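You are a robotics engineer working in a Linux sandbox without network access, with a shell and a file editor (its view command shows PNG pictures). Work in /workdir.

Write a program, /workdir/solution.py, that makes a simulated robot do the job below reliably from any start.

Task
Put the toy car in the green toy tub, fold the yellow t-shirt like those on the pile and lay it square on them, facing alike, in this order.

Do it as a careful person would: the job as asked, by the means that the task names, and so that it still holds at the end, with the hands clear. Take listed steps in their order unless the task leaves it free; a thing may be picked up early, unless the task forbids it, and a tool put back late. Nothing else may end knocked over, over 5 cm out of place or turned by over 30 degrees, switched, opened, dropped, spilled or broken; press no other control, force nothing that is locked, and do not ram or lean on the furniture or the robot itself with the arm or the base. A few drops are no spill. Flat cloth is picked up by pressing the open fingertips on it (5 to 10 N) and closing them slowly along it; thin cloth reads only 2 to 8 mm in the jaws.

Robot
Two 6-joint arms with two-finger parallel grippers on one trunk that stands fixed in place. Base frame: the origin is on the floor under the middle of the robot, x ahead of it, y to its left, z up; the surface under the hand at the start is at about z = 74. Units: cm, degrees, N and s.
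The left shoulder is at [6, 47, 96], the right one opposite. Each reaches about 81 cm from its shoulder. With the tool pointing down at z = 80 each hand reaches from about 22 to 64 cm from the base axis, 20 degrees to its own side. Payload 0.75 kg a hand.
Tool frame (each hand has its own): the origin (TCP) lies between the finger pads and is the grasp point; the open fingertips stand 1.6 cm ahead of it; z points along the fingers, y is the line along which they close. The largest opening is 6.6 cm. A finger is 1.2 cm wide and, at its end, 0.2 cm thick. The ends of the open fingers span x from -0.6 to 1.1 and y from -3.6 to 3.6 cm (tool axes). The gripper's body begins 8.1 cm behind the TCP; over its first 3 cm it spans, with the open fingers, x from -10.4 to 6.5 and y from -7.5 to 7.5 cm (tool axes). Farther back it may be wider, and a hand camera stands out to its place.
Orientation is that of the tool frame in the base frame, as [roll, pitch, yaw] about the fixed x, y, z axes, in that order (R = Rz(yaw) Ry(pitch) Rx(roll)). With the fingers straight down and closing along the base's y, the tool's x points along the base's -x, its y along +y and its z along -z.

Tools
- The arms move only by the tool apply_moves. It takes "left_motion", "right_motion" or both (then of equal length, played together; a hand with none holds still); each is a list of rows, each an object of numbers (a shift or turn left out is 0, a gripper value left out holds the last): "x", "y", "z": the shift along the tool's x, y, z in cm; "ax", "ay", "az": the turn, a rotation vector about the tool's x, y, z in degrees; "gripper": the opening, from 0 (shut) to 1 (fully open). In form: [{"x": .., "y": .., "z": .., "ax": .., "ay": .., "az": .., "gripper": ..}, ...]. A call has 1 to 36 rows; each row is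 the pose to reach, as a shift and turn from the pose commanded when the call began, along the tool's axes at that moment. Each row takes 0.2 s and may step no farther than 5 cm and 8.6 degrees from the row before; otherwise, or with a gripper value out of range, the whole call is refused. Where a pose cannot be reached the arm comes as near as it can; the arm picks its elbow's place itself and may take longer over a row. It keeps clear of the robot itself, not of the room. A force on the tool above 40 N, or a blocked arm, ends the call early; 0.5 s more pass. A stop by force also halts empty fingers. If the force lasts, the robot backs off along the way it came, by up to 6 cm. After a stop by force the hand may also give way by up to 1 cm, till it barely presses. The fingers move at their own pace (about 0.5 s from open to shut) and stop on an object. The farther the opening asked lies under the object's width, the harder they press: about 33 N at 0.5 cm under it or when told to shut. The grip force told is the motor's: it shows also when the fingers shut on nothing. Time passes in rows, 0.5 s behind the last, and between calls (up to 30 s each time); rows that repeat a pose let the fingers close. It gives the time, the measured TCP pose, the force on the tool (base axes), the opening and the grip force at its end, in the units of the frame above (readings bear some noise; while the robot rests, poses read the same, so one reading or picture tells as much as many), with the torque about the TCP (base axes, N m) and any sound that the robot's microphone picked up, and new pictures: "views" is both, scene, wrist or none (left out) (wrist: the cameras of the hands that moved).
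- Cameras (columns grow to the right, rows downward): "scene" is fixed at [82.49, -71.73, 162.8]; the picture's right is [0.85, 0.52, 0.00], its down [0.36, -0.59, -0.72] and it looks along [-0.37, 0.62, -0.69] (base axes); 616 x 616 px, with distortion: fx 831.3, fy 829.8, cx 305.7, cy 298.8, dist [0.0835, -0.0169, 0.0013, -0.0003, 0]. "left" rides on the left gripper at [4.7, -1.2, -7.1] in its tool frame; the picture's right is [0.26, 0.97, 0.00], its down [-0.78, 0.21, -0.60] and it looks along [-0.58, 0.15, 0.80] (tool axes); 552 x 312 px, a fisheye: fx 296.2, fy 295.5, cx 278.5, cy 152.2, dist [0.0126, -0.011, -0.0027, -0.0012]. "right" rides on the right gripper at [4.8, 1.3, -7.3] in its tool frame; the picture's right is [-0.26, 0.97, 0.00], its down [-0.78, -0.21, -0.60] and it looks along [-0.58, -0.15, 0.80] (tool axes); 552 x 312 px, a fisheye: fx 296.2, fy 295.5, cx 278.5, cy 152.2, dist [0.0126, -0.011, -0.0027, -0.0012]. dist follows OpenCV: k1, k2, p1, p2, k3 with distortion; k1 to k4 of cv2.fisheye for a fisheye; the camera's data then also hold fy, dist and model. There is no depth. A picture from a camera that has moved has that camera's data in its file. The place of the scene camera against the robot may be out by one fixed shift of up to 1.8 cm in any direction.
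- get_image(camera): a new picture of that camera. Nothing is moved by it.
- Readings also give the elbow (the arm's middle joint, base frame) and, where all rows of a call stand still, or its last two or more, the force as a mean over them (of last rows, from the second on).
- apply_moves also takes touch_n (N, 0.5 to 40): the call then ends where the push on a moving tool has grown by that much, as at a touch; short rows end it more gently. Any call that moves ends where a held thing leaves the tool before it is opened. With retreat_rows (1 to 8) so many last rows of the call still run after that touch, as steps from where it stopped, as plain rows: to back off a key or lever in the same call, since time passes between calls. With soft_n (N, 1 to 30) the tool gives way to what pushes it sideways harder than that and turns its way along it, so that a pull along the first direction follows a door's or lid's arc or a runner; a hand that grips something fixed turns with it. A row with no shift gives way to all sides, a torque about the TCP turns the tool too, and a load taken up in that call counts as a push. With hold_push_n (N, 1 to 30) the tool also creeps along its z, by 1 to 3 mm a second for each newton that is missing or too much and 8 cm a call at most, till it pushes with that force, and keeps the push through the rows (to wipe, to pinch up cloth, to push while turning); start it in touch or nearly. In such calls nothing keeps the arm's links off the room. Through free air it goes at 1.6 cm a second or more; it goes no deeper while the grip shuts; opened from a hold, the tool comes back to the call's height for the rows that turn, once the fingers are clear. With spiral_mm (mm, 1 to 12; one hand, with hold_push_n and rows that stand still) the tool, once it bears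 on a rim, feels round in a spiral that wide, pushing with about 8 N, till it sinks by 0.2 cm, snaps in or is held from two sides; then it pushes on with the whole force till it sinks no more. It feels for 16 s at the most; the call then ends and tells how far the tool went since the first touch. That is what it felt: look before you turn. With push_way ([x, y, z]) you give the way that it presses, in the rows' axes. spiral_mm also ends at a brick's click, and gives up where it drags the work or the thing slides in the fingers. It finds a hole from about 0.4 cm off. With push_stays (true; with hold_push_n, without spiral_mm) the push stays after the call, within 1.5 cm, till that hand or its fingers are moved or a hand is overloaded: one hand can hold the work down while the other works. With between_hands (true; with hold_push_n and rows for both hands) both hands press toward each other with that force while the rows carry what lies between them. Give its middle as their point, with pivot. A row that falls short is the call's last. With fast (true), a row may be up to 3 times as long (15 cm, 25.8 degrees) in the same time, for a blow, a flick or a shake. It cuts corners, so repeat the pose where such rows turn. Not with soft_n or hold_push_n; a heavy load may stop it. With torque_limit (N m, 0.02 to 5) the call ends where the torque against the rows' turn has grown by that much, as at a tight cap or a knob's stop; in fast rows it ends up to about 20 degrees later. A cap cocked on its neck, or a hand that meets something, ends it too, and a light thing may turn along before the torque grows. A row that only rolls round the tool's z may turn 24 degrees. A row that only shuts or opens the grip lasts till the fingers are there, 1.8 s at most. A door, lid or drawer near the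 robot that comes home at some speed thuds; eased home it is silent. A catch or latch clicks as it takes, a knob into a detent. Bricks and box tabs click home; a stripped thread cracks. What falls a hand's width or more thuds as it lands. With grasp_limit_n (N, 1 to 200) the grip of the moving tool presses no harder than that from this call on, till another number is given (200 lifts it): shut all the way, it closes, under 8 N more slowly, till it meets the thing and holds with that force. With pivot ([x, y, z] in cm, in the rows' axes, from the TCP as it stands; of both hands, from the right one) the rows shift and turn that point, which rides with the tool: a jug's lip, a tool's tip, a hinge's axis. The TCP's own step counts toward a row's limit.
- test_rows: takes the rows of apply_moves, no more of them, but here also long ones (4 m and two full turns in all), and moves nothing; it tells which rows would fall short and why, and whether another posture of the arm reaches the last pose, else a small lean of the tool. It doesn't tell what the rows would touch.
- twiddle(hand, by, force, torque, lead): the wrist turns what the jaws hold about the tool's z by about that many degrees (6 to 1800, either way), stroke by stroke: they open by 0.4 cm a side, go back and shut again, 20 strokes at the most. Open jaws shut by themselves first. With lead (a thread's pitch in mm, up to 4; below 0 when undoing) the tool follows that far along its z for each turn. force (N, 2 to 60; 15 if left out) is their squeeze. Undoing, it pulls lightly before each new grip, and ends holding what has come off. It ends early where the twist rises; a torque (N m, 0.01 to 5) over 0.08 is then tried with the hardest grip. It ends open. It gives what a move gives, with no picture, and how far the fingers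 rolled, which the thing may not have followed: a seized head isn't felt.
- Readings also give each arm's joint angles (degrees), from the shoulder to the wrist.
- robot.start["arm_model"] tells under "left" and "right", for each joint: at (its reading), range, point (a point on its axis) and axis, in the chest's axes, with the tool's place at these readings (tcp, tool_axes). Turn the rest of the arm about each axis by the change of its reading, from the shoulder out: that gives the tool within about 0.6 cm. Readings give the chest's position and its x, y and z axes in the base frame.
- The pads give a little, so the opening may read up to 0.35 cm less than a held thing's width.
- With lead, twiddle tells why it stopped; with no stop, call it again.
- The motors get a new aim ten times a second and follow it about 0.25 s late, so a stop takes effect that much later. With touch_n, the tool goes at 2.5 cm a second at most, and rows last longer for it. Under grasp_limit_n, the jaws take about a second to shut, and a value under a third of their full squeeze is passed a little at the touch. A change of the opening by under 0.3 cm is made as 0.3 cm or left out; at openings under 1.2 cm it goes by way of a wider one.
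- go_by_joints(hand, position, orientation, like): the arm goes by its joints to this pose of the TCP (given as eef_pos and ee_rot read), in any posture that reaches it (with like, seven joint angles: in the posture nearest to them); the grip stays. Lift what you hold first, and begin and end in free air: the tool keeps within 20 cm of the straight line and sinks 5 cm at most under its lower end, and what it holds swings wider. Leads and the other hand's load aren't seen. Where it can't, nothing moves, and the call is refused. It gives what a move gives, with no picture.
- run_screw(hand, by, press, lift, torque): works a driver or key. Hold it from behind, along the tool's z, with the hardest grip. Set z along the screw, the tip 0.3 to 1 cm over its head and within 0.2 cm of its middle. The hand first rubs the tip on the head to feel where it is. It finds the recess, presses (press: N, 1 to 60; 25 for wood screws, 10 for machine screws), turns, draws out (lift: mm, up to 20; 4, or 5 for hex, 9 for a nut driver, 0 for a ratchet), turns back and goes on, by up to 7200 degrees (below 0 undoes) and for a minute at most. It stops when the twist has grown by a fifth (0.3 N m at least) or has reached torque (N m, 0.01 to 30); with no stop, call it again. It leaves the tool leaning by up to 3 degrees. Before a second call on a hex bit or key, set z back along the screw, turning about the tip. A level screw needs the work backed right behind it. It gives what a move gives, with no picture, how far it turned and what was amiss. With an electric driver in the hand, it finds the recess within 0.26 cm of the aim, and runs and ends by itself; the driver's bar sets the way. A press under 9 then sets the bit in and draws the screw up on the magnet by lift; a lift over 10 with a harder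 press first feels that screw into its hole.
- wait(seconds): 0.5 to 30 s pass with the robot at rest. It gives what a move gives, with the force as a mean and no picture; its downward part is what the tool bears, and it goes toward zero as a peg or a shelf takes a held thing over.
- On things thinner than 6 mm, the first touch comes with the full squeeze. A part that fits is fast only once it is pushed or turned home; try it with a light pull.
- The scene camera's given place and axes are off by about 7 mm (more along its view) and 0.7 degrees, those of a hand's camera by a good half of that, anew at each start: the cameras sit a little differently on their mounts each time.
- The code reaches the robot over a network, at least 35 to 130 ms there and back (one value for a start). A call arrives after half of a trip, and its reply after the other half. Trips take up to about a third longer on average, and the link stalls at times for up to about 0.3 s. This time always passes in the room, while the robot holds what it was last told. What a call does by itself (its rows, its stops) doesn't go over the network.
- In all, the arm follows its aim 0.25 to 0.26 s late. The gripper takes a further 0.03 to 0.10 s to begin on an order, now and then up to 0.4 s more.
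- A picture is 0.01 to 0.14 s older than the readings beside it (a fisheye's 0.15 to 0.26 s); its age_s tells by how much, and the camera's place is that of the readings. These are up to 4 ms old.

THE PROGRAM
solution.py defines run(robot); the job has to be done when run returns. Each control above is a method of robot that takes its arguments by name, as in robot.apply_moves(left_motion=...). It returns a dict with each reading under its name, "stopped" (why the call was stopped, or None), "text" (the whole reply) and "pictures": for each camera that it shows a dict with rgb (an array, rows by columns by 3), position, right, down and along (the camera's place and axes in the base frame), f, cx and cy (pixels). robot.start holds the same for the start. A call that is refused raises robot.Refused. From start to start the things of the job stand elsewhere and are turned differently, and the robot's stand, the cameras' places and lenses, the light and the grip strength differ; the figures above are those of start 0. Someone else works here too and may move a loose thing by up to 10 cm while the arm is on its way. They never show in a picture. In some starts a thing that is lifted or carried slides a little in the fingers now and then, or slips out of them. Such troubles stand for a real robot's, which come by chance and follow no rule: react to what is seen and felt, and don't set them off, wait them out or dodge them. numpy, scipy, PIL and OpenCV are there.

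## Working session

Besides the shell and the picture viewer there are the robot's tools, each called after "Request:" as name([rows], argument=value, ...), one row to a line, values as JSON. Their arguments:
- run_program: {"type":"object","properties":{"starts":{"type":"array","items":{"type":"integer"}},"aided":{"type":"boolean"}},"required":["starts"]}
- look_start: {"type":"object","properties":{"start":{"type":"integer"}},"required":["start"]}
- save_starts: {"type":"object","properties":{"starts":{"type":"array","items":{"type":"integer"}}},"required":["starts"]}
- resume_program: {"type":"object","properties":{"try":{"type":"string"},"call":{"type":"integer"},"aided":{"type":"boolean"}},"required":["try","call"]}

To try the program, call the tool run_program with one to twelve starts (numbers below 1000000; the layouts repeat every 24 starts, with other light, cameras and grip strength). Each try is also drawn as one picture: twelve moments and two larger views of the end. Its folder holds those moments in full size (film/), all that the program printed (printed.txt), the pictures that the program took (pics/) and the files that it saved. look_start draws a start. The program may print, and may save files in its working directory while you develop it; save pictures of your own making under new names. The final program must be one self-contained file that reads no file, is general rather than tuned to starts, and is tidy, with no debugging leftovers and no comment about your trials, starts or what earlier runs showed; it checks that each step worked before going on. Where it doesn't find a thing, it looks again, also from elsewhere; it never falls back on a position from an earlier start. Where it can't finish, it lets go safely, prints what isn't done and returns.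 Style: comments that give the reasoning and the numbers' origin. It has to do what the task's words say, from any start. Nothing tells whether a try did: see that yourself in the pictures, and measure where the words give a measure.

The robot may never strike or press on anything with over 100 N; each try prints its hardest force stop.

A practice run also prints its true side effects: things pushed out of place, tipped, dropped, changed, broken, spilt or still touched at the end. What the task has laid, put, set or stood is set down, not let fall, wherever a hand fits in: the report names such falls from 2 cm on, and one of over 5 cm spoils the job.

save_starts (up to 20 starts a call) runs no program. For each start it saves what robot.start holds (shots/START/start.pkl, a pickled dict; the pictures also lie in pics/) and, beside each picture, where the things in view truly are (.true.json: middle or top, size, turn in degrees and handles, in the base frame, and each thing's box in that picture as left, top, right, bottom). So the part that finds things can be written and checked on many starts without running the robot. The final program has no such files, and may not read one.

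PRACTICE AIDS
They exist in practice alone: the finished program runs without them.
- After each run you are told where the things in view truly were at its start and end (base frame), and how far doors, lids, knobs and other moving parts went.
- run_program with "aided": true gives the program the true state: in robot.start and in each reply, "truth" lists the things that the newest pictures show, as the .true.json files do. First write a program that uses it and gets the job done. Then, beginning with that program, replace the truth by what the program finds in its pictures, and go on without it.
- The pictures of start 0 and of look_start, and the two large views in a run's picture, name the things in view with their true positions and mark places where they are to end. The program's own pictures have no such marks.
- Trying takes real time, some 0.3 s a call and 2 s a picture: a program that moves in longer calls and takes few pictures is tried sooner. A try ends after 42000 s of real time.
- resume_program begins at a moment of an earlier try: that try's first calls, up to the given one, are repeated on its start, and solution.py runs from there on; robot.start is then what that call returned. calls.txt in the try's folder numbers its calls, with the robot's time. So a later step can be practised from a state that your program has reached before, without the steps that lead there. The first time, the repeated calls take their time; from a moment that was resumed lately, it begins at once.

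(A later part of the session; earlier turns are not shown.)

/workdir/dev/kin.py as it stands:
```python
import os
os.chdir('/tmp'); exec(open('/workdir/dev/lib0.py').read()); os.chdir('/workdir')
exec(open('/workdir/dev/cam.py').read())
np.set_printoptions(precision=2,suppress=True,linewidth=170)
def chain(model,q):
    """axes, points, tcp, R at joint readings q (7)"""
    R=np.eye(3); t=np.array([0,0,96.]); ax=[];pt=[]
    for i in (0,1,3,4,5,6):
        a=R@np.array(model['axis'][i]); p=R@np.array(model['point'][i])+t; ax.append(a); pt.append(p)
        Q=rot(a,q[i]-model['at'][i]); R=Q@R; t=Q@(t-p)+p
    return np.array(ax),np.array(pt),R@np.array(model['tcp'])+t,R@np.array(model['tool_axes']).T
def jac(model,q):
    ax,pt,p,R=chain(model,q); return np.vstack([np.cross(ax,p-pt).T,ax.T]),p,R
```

View /workdir/dev/s.jpg

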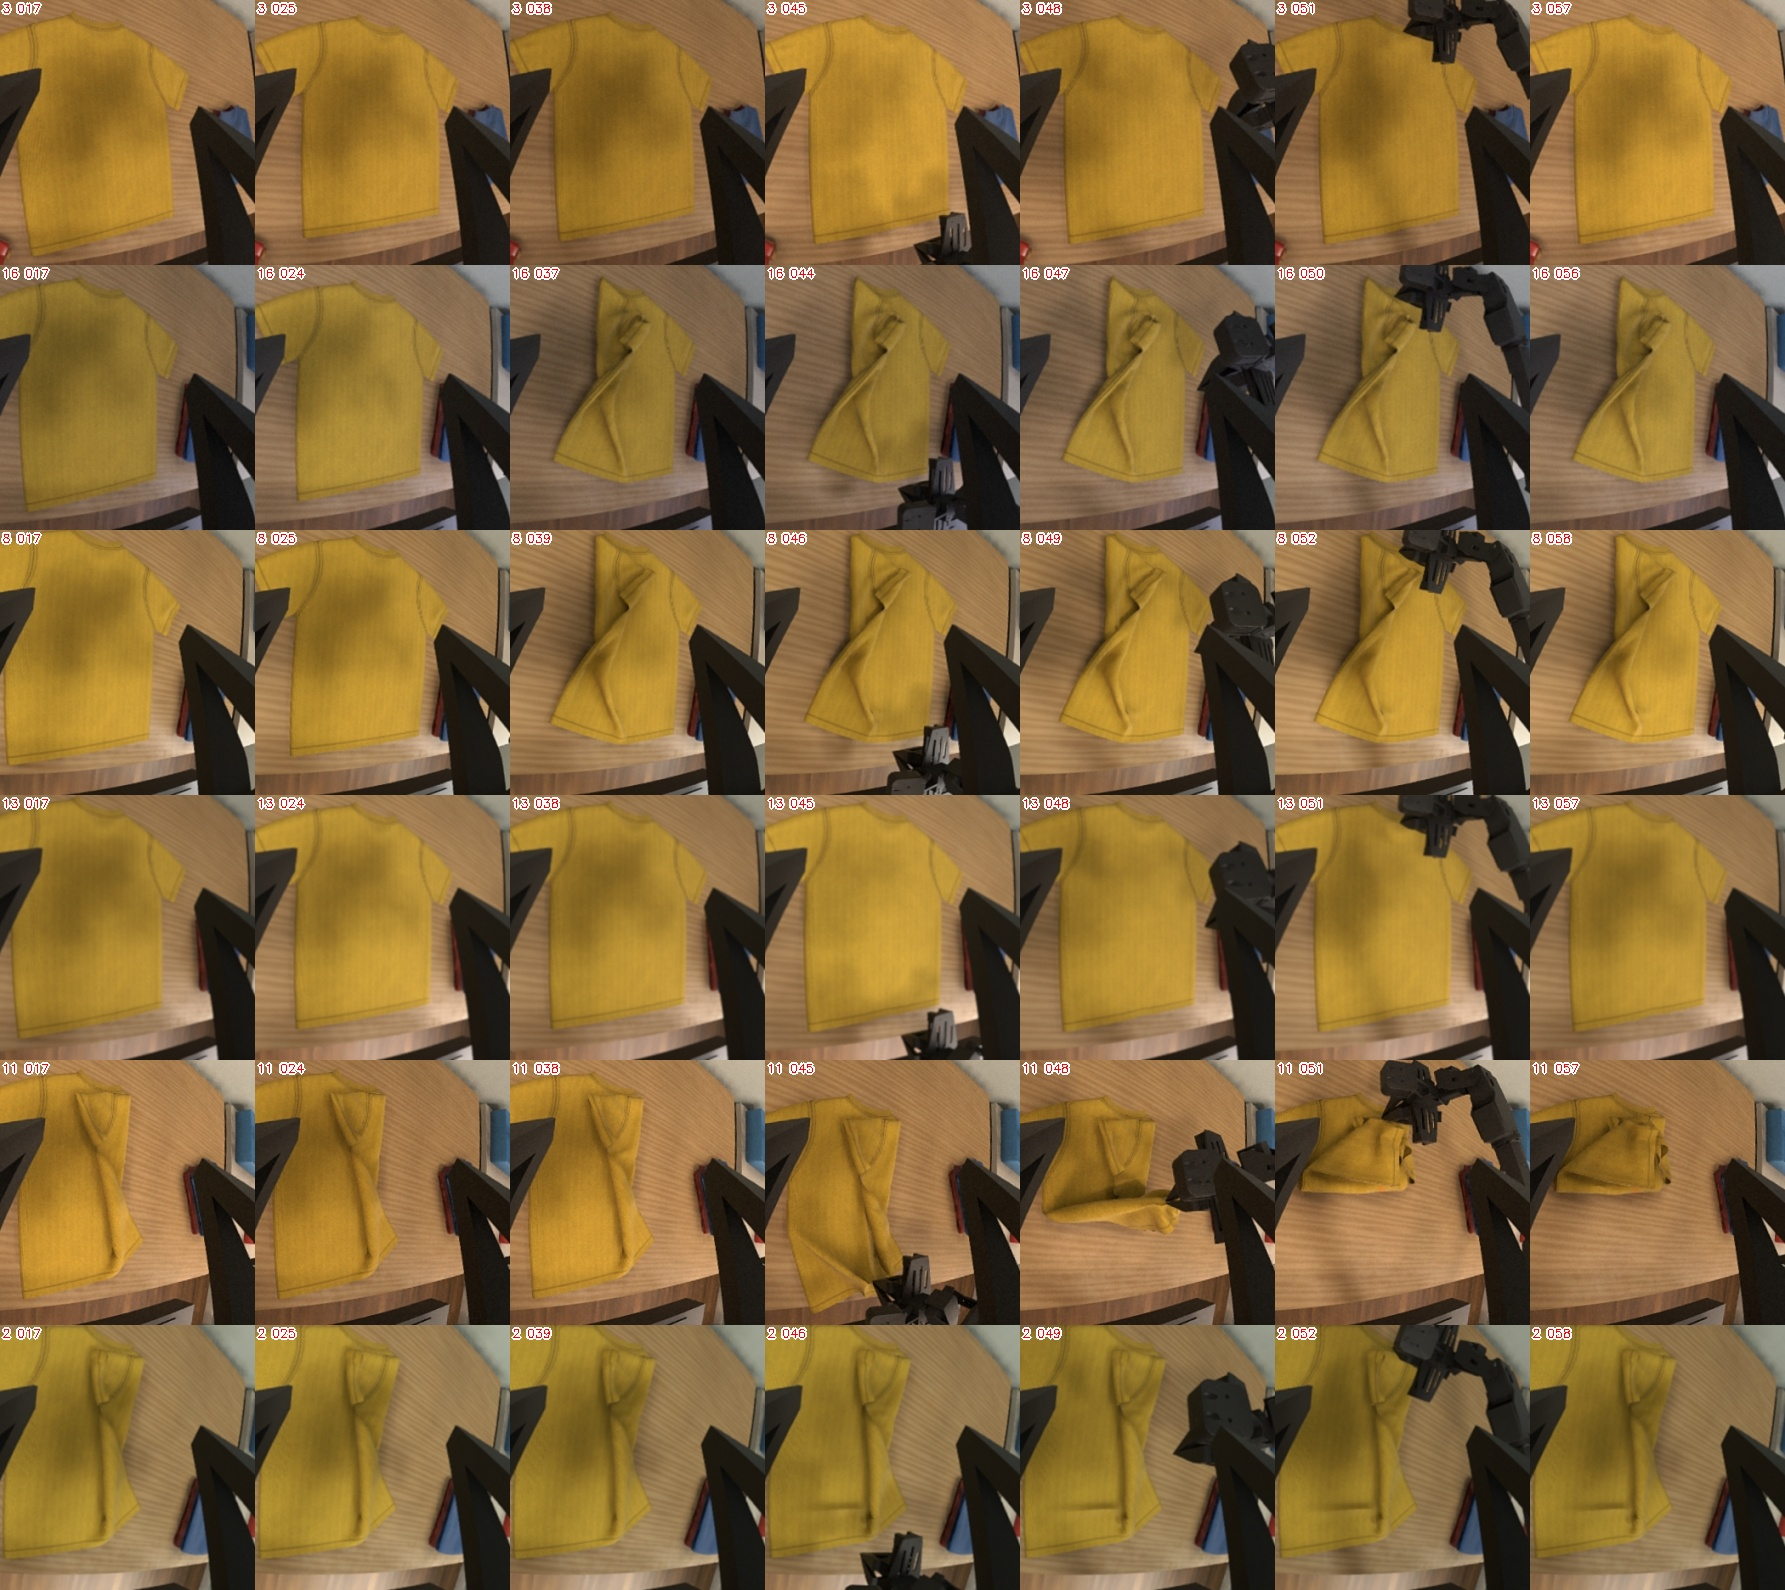

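```bash
cd /workdir; ls; ls dev runs; cat dev/lib0.py
```

```text
dev
pics
runs
shots
solution.py
start0
dev:
cam.py
camfits.pkl
e1.py
e2.py
e3.py
e4.py
e5.py
fit0.py
kin.py
lib0.py
m0.jpg
m1.jpg
m2.jpg
mont.py
s.jpg
sheet.py
view.py

runs:
003_start3
004_start3
005_start22
006_start16
006_start22
006_start3
007_start10
007_start22
007_start3
007_start5
008_start11
008_start13
008_start16
008_start2
008_start3
008_start8
import numpy as np, cv2, pickle, time
from scipy.spatial.transform import Rotation as Rot
_F=open('log.txt','w')
def log(*a): print(*a,file=_F,flush=True)
def unit(v):
    v=np.asarray(v,float); return v/np.linalg.norm(v)
def rpy(a): return Rot.from_euler('xyz',a,degrees=True).as_matrix()
def rot(axis,deg): return Rot.from_rotvec(unit(axis)*np.radians(deg)).as_matrix()
DOWN=np.diag([-1.,1,-1]); UP=np.array([0,0,1.]); TZ=74.
def tool(yaw=0,lean=0,side=0):
    """yaw about the vertical; lean>0: fingers point toward azimuth yaw; side>0: toward yaw+90"""
    return rot([0,0,1],yaw)@rot([1,0,0],side)@rot([0,-1,0],lean)@DOWN
SH={'left':np.array([6,47,96.]),'right':np.array([6,-47,96.])}
DMAX=59.
def ik(h,p,R):
    W=np.asarray(p)-19.97*R[:,2]-SH[h]; d=np.linalg.norm(W); az=np.arctan2(W[1],W[0]); r=np.hypot(W[0],W[1])
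    a,b=30.585,30.
    if d>a+b-.01: return dict(d=d,q=None)
    el=np.arctan2(W[2],r); ua=el+np.arccos((a*a+d*d-b*b)/(2*a*d)); fa=el-np.arccos((b*b+d*d-a*a)/(2*b*d))
    e=np.array([np.cos(az),np.sin(az),0]); f=np.cos(fa)*e+np.sin(fa)*UP; n=np.cross(UP,e); u=np.cross(f,n)
    z=R[:,2]; q6=np.degrees(np.arccos(np.clip(z@f,-1,1))); q5=np.degrees(np.arctan2(z@n,-z@u))
    ax=unit(np.cross(f,z)); q7=np.degrees(np.arctan2(np.cross(ax,R[:,1])@z,ax@R[:,1]))
    return dict(d=d,q=np.array([np.degrees(az),90-np.degrees(ua),np.degrees(ua-fa)+11.2,q5,q6,q7]))
def ok(h,p,R):
    k=ik(h,p,R); q=k['q']
    return q is not None and k['d']<DMAX and 12<q[4]<120 and abs(q[3])<150 and abs(q[5])<170 and q[2]<170 and q[1]<79
def lean_for(h,p,yaw,pref=0):
    for l in sorted(np.arange(-45,46,1.),key=lambda l:abs(l-pref)):
        if ok(h,p,tool(yaw,l)): return l
    log('UNREACHABLE',p,yaw); return None
LOG=[]
class Bot:
    def __init__(s,robot):
        s.r=robot; s.last=robot.start; s.cmd={}; s.g={}
        for h in('left','right'): s.cmd[h]=s.pose(h)
        s.n=0; s.truth=None; s.take(robot.start)
    def take(s,r):
        if r.get('truth'): s.truth={**(s.truth or {}),**{t['name']:t for t in r['truth']}}
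    def pose(s,h): return np.array(s.last[h+'_eef_pos'],float),rpy(s.last[h+'_ee_rot'])
    def rows(s,h,path):
        p0,R0=s.cmd[h]; out=[]
        for p,R,g in path:
            d=R0.T@(p-p0); a=np.degrees(Rot.from_matrix(R0.T@R).as_rotvec())
            r=dict(x=d[0],y=d[1],z=d[2],ax=a[0],ay=a[1],az=a[2])
            if g is not None: r['gripper']=g
            out.append({k:float(v) for k,v in r.items()})
        return out
    def line(s,a,b,g=None,step=4.,turn=7.,n=None):
        (p0,R0),(p1,R1)=a[:2],b[:2]; p1=np.asarray(p1,float)
        rv=Rot.from_matrix(R0.T@R1).as_rotvec()
        if n is None: n=int(max(1,np.ceil(np.linalg.norm(p1-p0)/step),np.ceil(np.degrees(np.linalg.norm(rv))/turn)))
        return [(p0+(p1-p0)*k/n,R0@Rot.from_rotvec(rv*k/n).as_matrix(),g) for k in range(1,n+1)]
    def play(s,paths,tag='',leak=0,**kw):
        n=max(len(p) for p in paths.values())
        paths={h:p+[p[-1]]*(n-len(p)) for h,p in paths.items()}
        views=kw.pop('views',None)
        for h,p in paths.items():
            bad=[i for i,w in enumerate(p) if not ok(h,w[0],w[1])]
            if bad: log('  !! not ok',tag,bad,ik(h,*p[bad[-1]][:2]))
        for i in range(0,n,36):
            a={h+'_motion':s.rows(h,p[i:i+36]) for h,p in paths.items()}
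            if views and i+36>=n: a['views']=views
            L=s.last=s.r.apply_moves(**a,**kw); s.n+=1; s.take(L)
            for h,p in paths.items():
                pc,Rc=p[i:i+36][-1][:2]; pm,Rm=s.pose(h)
                log(s.n,tag,h[0],'t',L['time'],'cmd',np.round(pc,1),'err',np.round(pm-pc,1),'F',L[h+'_force'],'op',L[h+'_opening'],L[h+'_grasp_force'],(L['stopped'] or '')[:90],'REACH' if 'out of reach' in L['text'] else '')
                k=leak if i+36>=n else 0
                if L['stopped'] or 'out of reach' in L['text']: k=1
                elif 'hold_push_n' in kw: pc=np.array([pc[0],pc[1],pm[2]-.8])
                s.cmd[h]=(pc+k*(pm-pc),Rc@Rot.from_rotvec(k*Rot.from_matrix(Rc.T@Rm).as_rotvec()).as_matrix())
            LOG.append(dict(tag=tag,cmd=dict(s.cmd),rep=s.last))
            if s.last['stopped']: break
        return s.last
    def via(s,h,pts,step=4.,turn=7.,g=None,hold=0,**kw):
        path=[]; a=s.cmd[h]
        for w in pts:
            R=a[1] if w[1] is None else w[1]
            path+=s.line(a,(w[0],R),w[2] if len(w)>2 else g,step,turn); a=path[-1]
        return s.play({h:path+[path[-1]]*hold},**kw)
    def go(s,h,p,R=None,**kw): return s.via(h,[(p,R)],**kw)
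    def grip(s,h,gs,**kw):
        c=s.cmd[h]; return s.play({h:[(c[0],c[1],float(g)) for g in gs]},leak=0,**kw)
    def pic(s,c,tag=''):
        r=s.r.get_image(camera=c); s.n+=1; s.take(r)
        LOG.append(dict(tag=tag,cmd=dict(s.cmd),rep=r,last=s.last)); return r
    def tcp(s,tip,R): return np.asarray(tip,float)-1.6*R[:,2]
    def pinch(s,h,xy,yaw,lean=None,g=.6,F=7,z=TZ+.4,views='both'):
        tip=np.array([xy[0],xy[1],z])
        if lean is None: lean=lean_for(h,tip+[0,0,1],yaw)
        R=tool(yaw,lean); p=s.tcp(tip,R)
        s.via(h,[(p+[0,0,5],R),(p+[0,0,1.2],R)],g=g,tag='above',hold=1)
        s.go(h,p+[0,0,.3],R,step=.5,tag='down')
        way=[float(v) for v in s.cmd[h][1].T@[0,0,-1]]
        s.grip(h,[g]*5+list(np.linspace(g,0,10))+[0]*2,hold_push_n=F,push_way=way,tag='pinch',views=views)
        return lean
    def shirt(s):
        t=s.truth.get('yellow t-shirt'); log('   TRUTH',{k:v for k,v in t.items() if k not in('name','box','corners')}); return t
def frame(t):
    c=np.array(t['own_corners'])[:,:2]; o=(c[0]+c[1])/2; u=unit(np.array(t['neck'][:2])-o); v=np.array([-u[1],u[0]])
    return (lambda a,b,z=TZ: np.array([*(o+a*u+b*v),z])), np.degrees(np.arctan2(u[1],u[0]))
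def save():
    pickle.dump(LOG,open('log.pkl','wb'))
CAM={'left':(np.array([4.7,-1.2,-7.1]),np.array([[.26,.97,0],[-.78,.21,-.6],[-.58,.15,.8]])),
     'right':(np.array([4.8,1.3,-7.3]),np.array([[-.26,.97,0],[-.78,-.21,-.6],[-.58,-.15,.8]]))}
def look_pose(h,c,target,down):
    al=unit(np.asarray(target,float)-c); d=unit(np.asarray(down,float)-al*(al@down)); C=np.array([np.cross(d,al),d,al])
    R=Rot.from_matrix(C.T@CAM[h][1]).as_matrix()
    return np.asarray(c,float)-R@CAM[h][0],R
def azim(h,p): return np.degrees(np.arctan2(p[1]-SH[h][1],p[0]-SH[h][0]))

def posed(h,tip,yaw,side=0,dmax=58.):
    """tool pose with the fingertips at tip, leaning outward no more than needed"""
    az=np.radians(azim(h,tip)); R0=tool(yaw,0,side)
    for l in sorted(np.arange(-45,80,1.),key=abs):
        R=rot([np.sin(az),-np.cos(az),0],l)@R0; p=tip-1.6*R[:,2]
        if ok(h,p,R) and ik(h,p,R)['d']<dmax: return p,R
    log('UNREACHABLE',tip,yaw); return tip+[0,0,1.6],R0
def level(h,tip,yaw,dmax=58.):
    """as posed, with both fingertips at one height"""
    az=azim(h,tip); dy=(az-yaw+90)%180-90
    for k in (0,.25,.5,.75,1):
        for l in sorted(np.arange(-45,46,1.),key=abs):
            R=tool(yaw+k*dy,l); p=tip-1.6*R[:,2]
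            if ok(h,p,R) and ik(h,p,R)['d']<dmax+k: return p,R
    log('UNREACHABLE level',tip,yaw); return posed(h,tip,yaw)
def pinch2(b,h,inner,yaw,sg,w=3.,F=7,z=TZ+.4,views=None,side=0):
    """inner fingertip stays at `inner`; the other starts w further along sg*(yaw+90)"""
    out=sg*tool(yaw)[:,1]; tip=np.array([inner[0],inner[1],z])+out*w/2
    p,R=level(h,tip,yaw); g=w/6.6
    b.via(h,[posed(h,tip+[0,0,5],yaw),(p+[0,0,.5],R)],g=g,tag='above',hold=1)
    c=b.cmd[h]; e=p-b.pose(h)[0]; e[2]=0
    way=[float(v) for v in c[1].T@[0,0,-1]]; o=sg*R[:,1]
    ws=[x for x in np.arange(w-.5,.9,-.5) for _ in (0,1)]+[0]*4
    b.play({h:[(c[0]+e,c[1],g)]*6+[(c[0]+e-o*(w-x)/2,c[1],float(x/6.6)) for x in ws]},hold_push_n=F,push_way=way,tag='pinch',views=views)
    p=tipof(b,h); unload(b,h); return p
def unload(b,h,dz=3.):
    p,R=b.cmd[h]; q=p+[0,0,dz]
    b.go(h,p+[0,0,dz],b.cmd[h][1],step=1,tag='lift'); p,R=b.cmd[h]
    b.cmd[h]=(np.array([p[0],p[1],b.pose(h)[0][2]+.5]),R)
def tipof(b,h):
    p,R=b.pose(h); return p+1.6*R[:,2]
def snap(b,tag='',cams=('scene','left')):
    for c in cams: b.pic(c,tag)
    return b.shirt()
```

```bash
cd /workdir; cat dev/e5.py; cat dev/cam.py; cat dev/fit0.py; cat dev/view.py; cat dev/sheet.py
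```

```text
H='right'
def mk(o,ang):
    u=np.array([np.cos(ang),np.sin(ang)]); v=np.array([-u[1],u[0]])
    return (lambda a,bb,z=TZ: np.array([*(o+a*u+bb*v),z])),np.degrees(ang)
def away(b): b.go(H,[33,-50,100],tool(0),tag='away')
def release(b,w,sgl):
    """open; the leading finger (tool y side sgl) moves, the trailing one stays"""
    c=b.cmd[H]; d=sgl*c[1][:,1]*[1,1,0]
    b.play({H:[(c[0]+d*w/2*k,c[1],float(k*w/6.6)) for k in (.5,1,1)]},tag='open')
def fold_side(b,S,yaw,sg,f,w,roll,da,margin=.6,hk=.7,bf=9.2):
    lo,hi=np.array([24.9,20.5]),np.array([34.3,26.4]); n=np.array([-.53,.85])
    G=lo+f*(hi-lo)-(w+margin)*n
    y0=yaw+sg*32
    p=pinch2(b,H,S(G[0],sg*G[1]),y0,sg,w,views='wrist')
    q=S(G[0]+da,sg*(2*bf-G[1]),TZ+2); L=np.linalg.norm(q-p)/2
    y1=yaw-sg*32
    W=[posed(H,p+(q-p)*t+UP*hk*L*min(1,np.sin(np.pi*t)*1.15),y0+(y1-y0)*t,sg*roll*min(1,1.3*t)) for t in np.linspace(0,1,13)[2:]]
    b.via(H,W,step=2,tag='arc'); snap(b)
    release(b,w+1,-sg)
    d=unit((q-p)*[1,1,0])
    b.via(H,[posed(H,q+d*3+UP*2,y1,sg*roll),posed(H,q+d*4+UP*8,y1,sg*roll/2)],tag='up')
    away(b); return snap(b)
def half_frame(t):
    c=np.array(t['own_corners'])[:,:2]; ang=np.arctan2(*(np.array(t['neck'][:2])-c[1])[::-1])+np.arctan2(16.65,43.4)
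    return mk(c[1]-16.65*np.array([-np.sin(ang),np.cos(ang)]),ang)
def strip_frame(t):
    c=np.array(t['corners'])[:,:2]; nk=np.array(t['neck'][:2]); o=c[np.argsort(-np.linalg.norm(c-nk,axis=1))[:2]].mean(0)
    return mk(o,np.arctan2(*(nk-o)[::-1]))
def drag(b,S,yaw,d):
    p,R=level(H,S(23,-6.5,TZ+1.2),yaw+90)
    b.via(H,[(p+[0,0,5],R),(p,R)],g=1,tag='above')
    way=[float(v) for v in R.T@[0,0,-1]]; v=S(0,-1)-S(0,0)
    b.play({H:[(p,R,1.)]*8+[(p+v*x,R,1.) for x in np.arange(.8,d,.8)]},hold_push_n=4,push_way=way,tag='drag')
    unload(b,H,5); away(b); return snap(b)
def fold_hem(b,S,yaw,w,roll,pull):
    a=w+.6
    p=pinch2(b,H,S(a,0),yaw+90,1,w,views='wrist')
    W=[posed(H,S(a-pull*k,0,TZ+3+3*k),yaw+90) for k in (.5,1)]
    b.via(H,W,step=1.5,tag='pull'); t=snap(b)
    top=np.linalg.norm(np.array(t['neck'][:2])-S(0,0)[:2])+1.5
    p=S(a-pull,0,TZ+6); q=S(top-1.5-a,0,TZ+3); L=np.linalg.norm(q-p)/2
    W=[posed(H,p+(q-p)*t+UP*.6*L*min(1,np.sin(np.pi*t)*1.15),yaw+90,roll*min(1,1.3*t)) for t in np.linspace(0,1,13)[1:]]
    b.via(H,W[:6],step=2,tag='arc'); snap(b)
    b.via(H,W[6:],step=2,tag='arc'); snap(b)
    release(b,w+1,-1); d=S(1,0)-S(0,0)
    b.via(H,[posed(H,q+d*3+UP*2,yaw+90,roll),posed(H,q+d*4+UP*8,yaw+90,roll/2)],tag='up')
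    away(b); return snap(b)
def carry(b,S,yaw,w,margin):
    pile=b.truth['folded blue t-shirt']; P,py=mk(np.array(pile['centre'][:2]),np.radians(pile['yaw']+90)); top=78.2
    p=pinch2(b,H,S(w+margin,0),yaw+90,1,w,z=TZ+2,views='both')
    u=S(1,0)-S(0,0)
    b.via(H,[posed(H,p+u*3+UP*8,yaw+90),posed(H,p+u*12+UP*20,yaw+90),posed(H,p+u*14+UP*28,yaw+90)],step=2,tag='hang'); snap(b)
    a=p+u*14+UP*28; c=P(15,0,top+25)
    b.via(H,[posed(H,a+(c-a)*t,yaw+90+(py-90-yaw-90)*t) for t in np.linspace(0,1,9)[1:]],step=2,turn=6,tag='turn'); snap(b)
    pts=[(15,19.5),(9,19),(3,16.5),(-3,12),(-7.5,7),(-10.5,2.5)]
    W=[posed(H,P(x,0,top+z),py-90,10) for x,z in pts]
    b.via(H,W[:3],step=1.5,tag='lay'); snap(b)
    b.via(H,W[3:],step=1.5,tag='lay'); snap(b)
    release(b,w+1,-1)
    b.via(H,[posed(H,P(-14,0,top+4),py-90),posed(H,P(-14,0,top+12),py-90)],tag='up')
    b.go(H,*posed(H,P(-4,0,top+21),py,0),g=1,tag='look'); 
    b.go(H,P(-3,0,top+22),tool(py,-20),views='both'); b.shirt()
    b.go(H,P(-6,22,top+8),tool(py-90,15),views='both')
VAR={(22.9,-3.1):(.85,2.,35,3),(36.5,7.2):(.85,2.,0,3),(29.4,6.4):(.6,2.,35,3),(36.4,13.4):(.85,1.5,35,3),(41.1,-6.3):(.85,3.,45,3),(34.1,5.4):(.7,2.5,45,4)}
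def run(robot):
    b=Bot(robot); t=b.shirt(); S,yaw=frame(t)
    f,w,roll,da=VAR[tuple(b.truth['toy car']['centre'][:2])]
    try:
        b.via('left',[([36,12,108],tool(-80,30)),look_pose('left',[41,-1,115],S(21,-5),S(-1,0)-S(0,0))],tag='obs')
        b.go(H,[38,-55,100],tool(0,-15),views='wrist')
        t=fold_side(b,S,yaw,-1,f,w,roll,da)
        t=drag(b,*half_frame(t),8)
        t=fold_side(b,*half_frame(t),1,f,w,roll,da)
        S,yaw=strip_frame(t)
        t=fold_hem(b,S,yaw,max(w,2),25,6)
        c=np.array(t['corners'])[:,:2]; nk=np.array(t['neck'][:2]); o=c[np.argsort(c[:,0])[:2]].mean(0)
        carry(b,*mk(o,np.radians(yaw)),3,1.)
    finally: save()
def project(c,P):
    P=np.asarray(P,float); d=P-c['position']; X=d@c['right'];Y=d@c['down'];Z=d@c['along']; k=c['dist']
    if c['model']=='fisheye':
        r=np.hypot(X,Y); t=np.arctan2(r,Z); t2=t*t; s=t*(1+t2*(k[0]+t2*(k[1]+t2*(k[2]+t2*k[3]))))/np.maximum(r,1e-9)
        x,y=X*s,Y*s; bad=t>1.25
    else:
        Zs=np.maximum(Z,1e-3); x,y=X/Zs,Y/Zs; r2=x*x+y*y; bad=(Z<1)|(r2>1); s=1+r2*(k[0]+r2*(k[1]+r2*k[4]))
        x,y=x*s+2*k[2]*x*y+k[3]*(r2+2*x*x), y*s+k[2]*(r2+2*y*y)+2*k[3]*x*y
    uv=np.stack([c['f']*x+c['cx'],c['fy']*y+c['cy']],-1); uv[bad]=-1e4
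    return uv
def rectify(c,o,u,v,a0,a1,b0,b1,res=.1,z=74.3):
    A,B=np.meshgrid(np.arange(a1,a0,-res),np.arange(b1,b0,-res),indexing='ij')
    P=np.dstack([o[0]+A*u[0]+B*v[0],o[1]+A*u[1]+B*v[1],np.full(A.shape,z)])
    uv=project(c,P).astype(np.float32)
    return cv2.remap(c['rgb'],uv[...,0],uv[...,1],cv2.INTER_CUBIC)
def rays(c,uv):
    uv=np.asarray(uv,np.float64).reshape(-1,1,2); K=np.array([[c['f'],0,c['cx']],[0,c['fy'],c['cy']],[0,0,1.]]); k=np.asarray(c['dist'],float)
    if c['model']=='fisheye':
        x=(uv[:,0]-[c['cx'],c['cy']])/[c['f'],c['fy']]; td=np.maximum(np.hypot(*x.T),1e-9); t=td.copy()
        for _ in range(6): t2=t*t; t=td/(1+t2*(k[0]+t2*(k[1]+t2*(k[2]+t2*k[3]))))
        d=np.c_[x*(np.sin(t)/td)[:,None],np.cos(t)]
    else:
        x=cv2.undistortPoints(uv,K,k)[:,0]; d=np.c_[x,np.ones(len(x))]; d/=np.linalg.norm(d,axis=1)[:,None]
    return d@np.array([c['right'],c['down'],c['along']])
exec(open('/workdir/dev/kin.py').read())
import json
from scipy.optimize import least_squares
from scipy import ndimage as ndi
HALF=np.array([(0,16.65),(26.3,16.65),(24.8,20.3),(34,25.9),(41.3,14),(44.3,7),(45.2,5.5),(44.1,3.5),(43.7,0)])
def poly(H): return np.vstack([H,H[-2::-1]*[1,-1]])
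def sdist(P,Q):
    A=P;B=np.roll(P,-1,0);D=B-A
    t=np.clip(((Q[:,None]-A)*D).sum(2)/(D*D).sum(1),0,1); V=Q[:,None]-A-t[...,None]*D; d=np.linalg.norm(V,axis=2); i=d.argmin(1); j=np.arange(len(Q))
    return d[j,i]*np.sign(V[j,i,1]*D[i,0]-V[j,i,0]*D[i,1])
def edges(c):
    im=cv2.GaussianBlur(c['rgb'].astype(np.float32),(0,0),.8)+3; R,G,B=im.transpose(2,0,1)
    y=np.log(G/B); warm=(R>G*1.05)&(R<G*1.7)&(R>50)
    v=y[warm&(y>.2)]; lo,hi=.5,1.3
    for _ in range(8):
        th=(lo+hi)/2
        if (v>th).sum()<50 or (v<th).sum()<50: break
        lo,hi=np.median(v[v<th]),np.median(v[v>th])
    m=cv2.morphologyEx(((y>th)&warm).astype(np.uint8),cv2.MORPH_OPEN,np.ones((3,3)))
    bad=cv2.dilate((~(warm&(y>.2))).astype(np.uint8),np.ones((7,7))); bad[:3]=bad[-3:]=1; bad[:,:3]=bad[:,-3:]=1
    cs=[k[:,0] for k in cv2.findContours(m,cv2.RETR_EXTERNAL,cv2.CHAIN_APPROX_NONE)[0] if cv2.contourArea(k)>300]
    if not cs: return np.zeros((0,2)),(lo,hi)
    p=np.vstack(cs); p=p[bad[p[:,1],p[:,0]]==0]
    gy,gx=np.gradient(y); g=np.c_[gx[p[:,1],p[:,0]],gy[p[:,1],p[:,0]]]; n=np.linalg.norm(g,axis=1)+1e-6
    s=np.clip((th-y[p[:,1],p[:,0]])/n,-1.5,1.5)
    return p+g/n[:,None]*s[:,None],(lo,hi)
def fitcam(c,t,sp=.5,sr=4,H=HALF):
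    S,yaw=frame(t); o=S(0,0); u=S(1,0)-o; v=S(0,1)-o
    e,_=edges(c); e=e[::3]
    if len(e)<40: return None
    d=rays(c,e); P=poly(H)
    def ab(x):
        dd=Rot.from_rotvec(np.radians(x[3:])).apply(d); p=c['position']+x[:3]; k=(74.25-p[2])/dd[:,2]; Q=p+dd*k[:,None]-o
        return np.c_[Q@u,Q@v],k
    def res(x):
        q,k=ab(x); return np.r_[sdist(P,q)/(k/c['f']*2.5),x[:3]/sp,x[3:]/sr]
    x=np.zeros(6)
    for fs in (10,3,1): r=least_squares(res,x,loss='cauchy',f_scale=fs); x=r.x
    cov=np.linalg.inv(r.jac.T@r.jac)
    return x,np.sqrt(np.diag(cov)),np.median(abs(r.fun[:-6]))*2.5,ab(x)[0]
def truth(s,name):
    for c in ('scene','left','right'):
        for t in json.load(open(f'/workdir/shots/{s}/pics/000_{c}.true.json'))['things']:
            if t['name']==name: return t
import sys,cv2,numpy as np,os,json,glob
exec(open('/workdir/dev/cam.py').read())
def load(f):
    c=json.load(open(f[:-4]+'.json')); c={k:(np.array(v) if isinstance(v,list) else v) for k,v in c.items()}
    c['rgb']=cv2.imread(f); return c
def crop(f,box,size=440):
    """crop of the picture round a world box (x0,x1,y0,y1)"""
    c=load(f); P=np.array([[x,y,z] for x in box[:2] for y in box[2:4] for z in (74,box[4] if len(box)>4 else 78)],float)
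    uv=project(c,P); uv=uv[uv[:,0]>-9e3]; m=(uv.min(0)+uv.max(0))/2; r=(uv.max(0)-uv.min(0)).max()/2
    s=size/2/r; M=np.array([[s,0,size/2-s*m[0]],[0,s,size/2-s*m[1]]])
    im=cv2.warpAffine(c['rgb'],M,(size,size),flags=cv2.INTER_CUBIC)
    t=f.split('/')[-3][4:]+' '+os.path.basename(f)[:-4]
    cv2.putText(im,t,(4,16),0,.5,(255,255,255),3);cv2.putText(im,t,(4,16),0,.5,(0,0,255),1); return im
def grid(ims,cols,out='/workdir/dev/s.jpg'):
    ims=list(ims)
    while len(ims)%cols: ims.append(np.zeros_like(ims[0]))
    cv2.imwrite(out,np.vstack([np.hstack(ims[i:i+cols]) for i in range(0,len(ims),cols)]))
def cut(f,x0=95,x1=445,scale=.62,y0=0,y1=312):
    im=cv2.imread(f)[y0:y1,x0:x1]; im=cv2.resize(im,None,fx=scale,fy=scale,interpolation=cv2.INTER_AREA if scale<1 else cv2.INTER_CUBIC)
    t=f.split('/')[-3][9:]+' '+os.path.basename(f)[:3]
    cv2.putText(im,t,(2,12),0,.4,(255,255,255),3);cv2.putText(im,t,(2,12),0,.4,(0,0,255),1); return im
def files(run,cam): return sorted(glob.glob(f'/workdir/runs/{run}/pics/*_{cam}.png'))[1:]
import sys,cv2,numpy as np,os
def sheet(files,out,cols=3,w=552):
    ims=[]
    for f in files:
        im=cv2.imread(f); s=w/im.shape[1]; im=cv2.resize(im,None,fx=s,fy=s,interpolation=cv2.INTER_AREA if s<1 else cv2.INTER_CUBIC)
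        cv2.putText(im,os.path.basename(f)[:-4],(4,16),0,.5,(255,255,255),2);cv2.putText(im,os.path.basename(f)[:-4],(4,16),0,.5,(0,0,255),1); ims.append(im)
    rows=[]
    for i in range(0,len(ims),cols):
        r=ims[i:i+cols]; h=max(a.shape[0] for a in r)
        r=[cv2.copyMakeBorder(a,0,h-a.shape[0],0,w-a.shape[1],0) for a in r]; r+=[np.zeros((h,w,3),np.uint8)]*(cols-len(r)); rows.append(np.hstack(r))
    cv2.imwrite(out,np.vstack(rows))
if __name__=='__main__': sheet(sys.argv[3:],'/workdir/dev/s.jpg',int(sys.argv[1]),int(sys.argv[2]))
```

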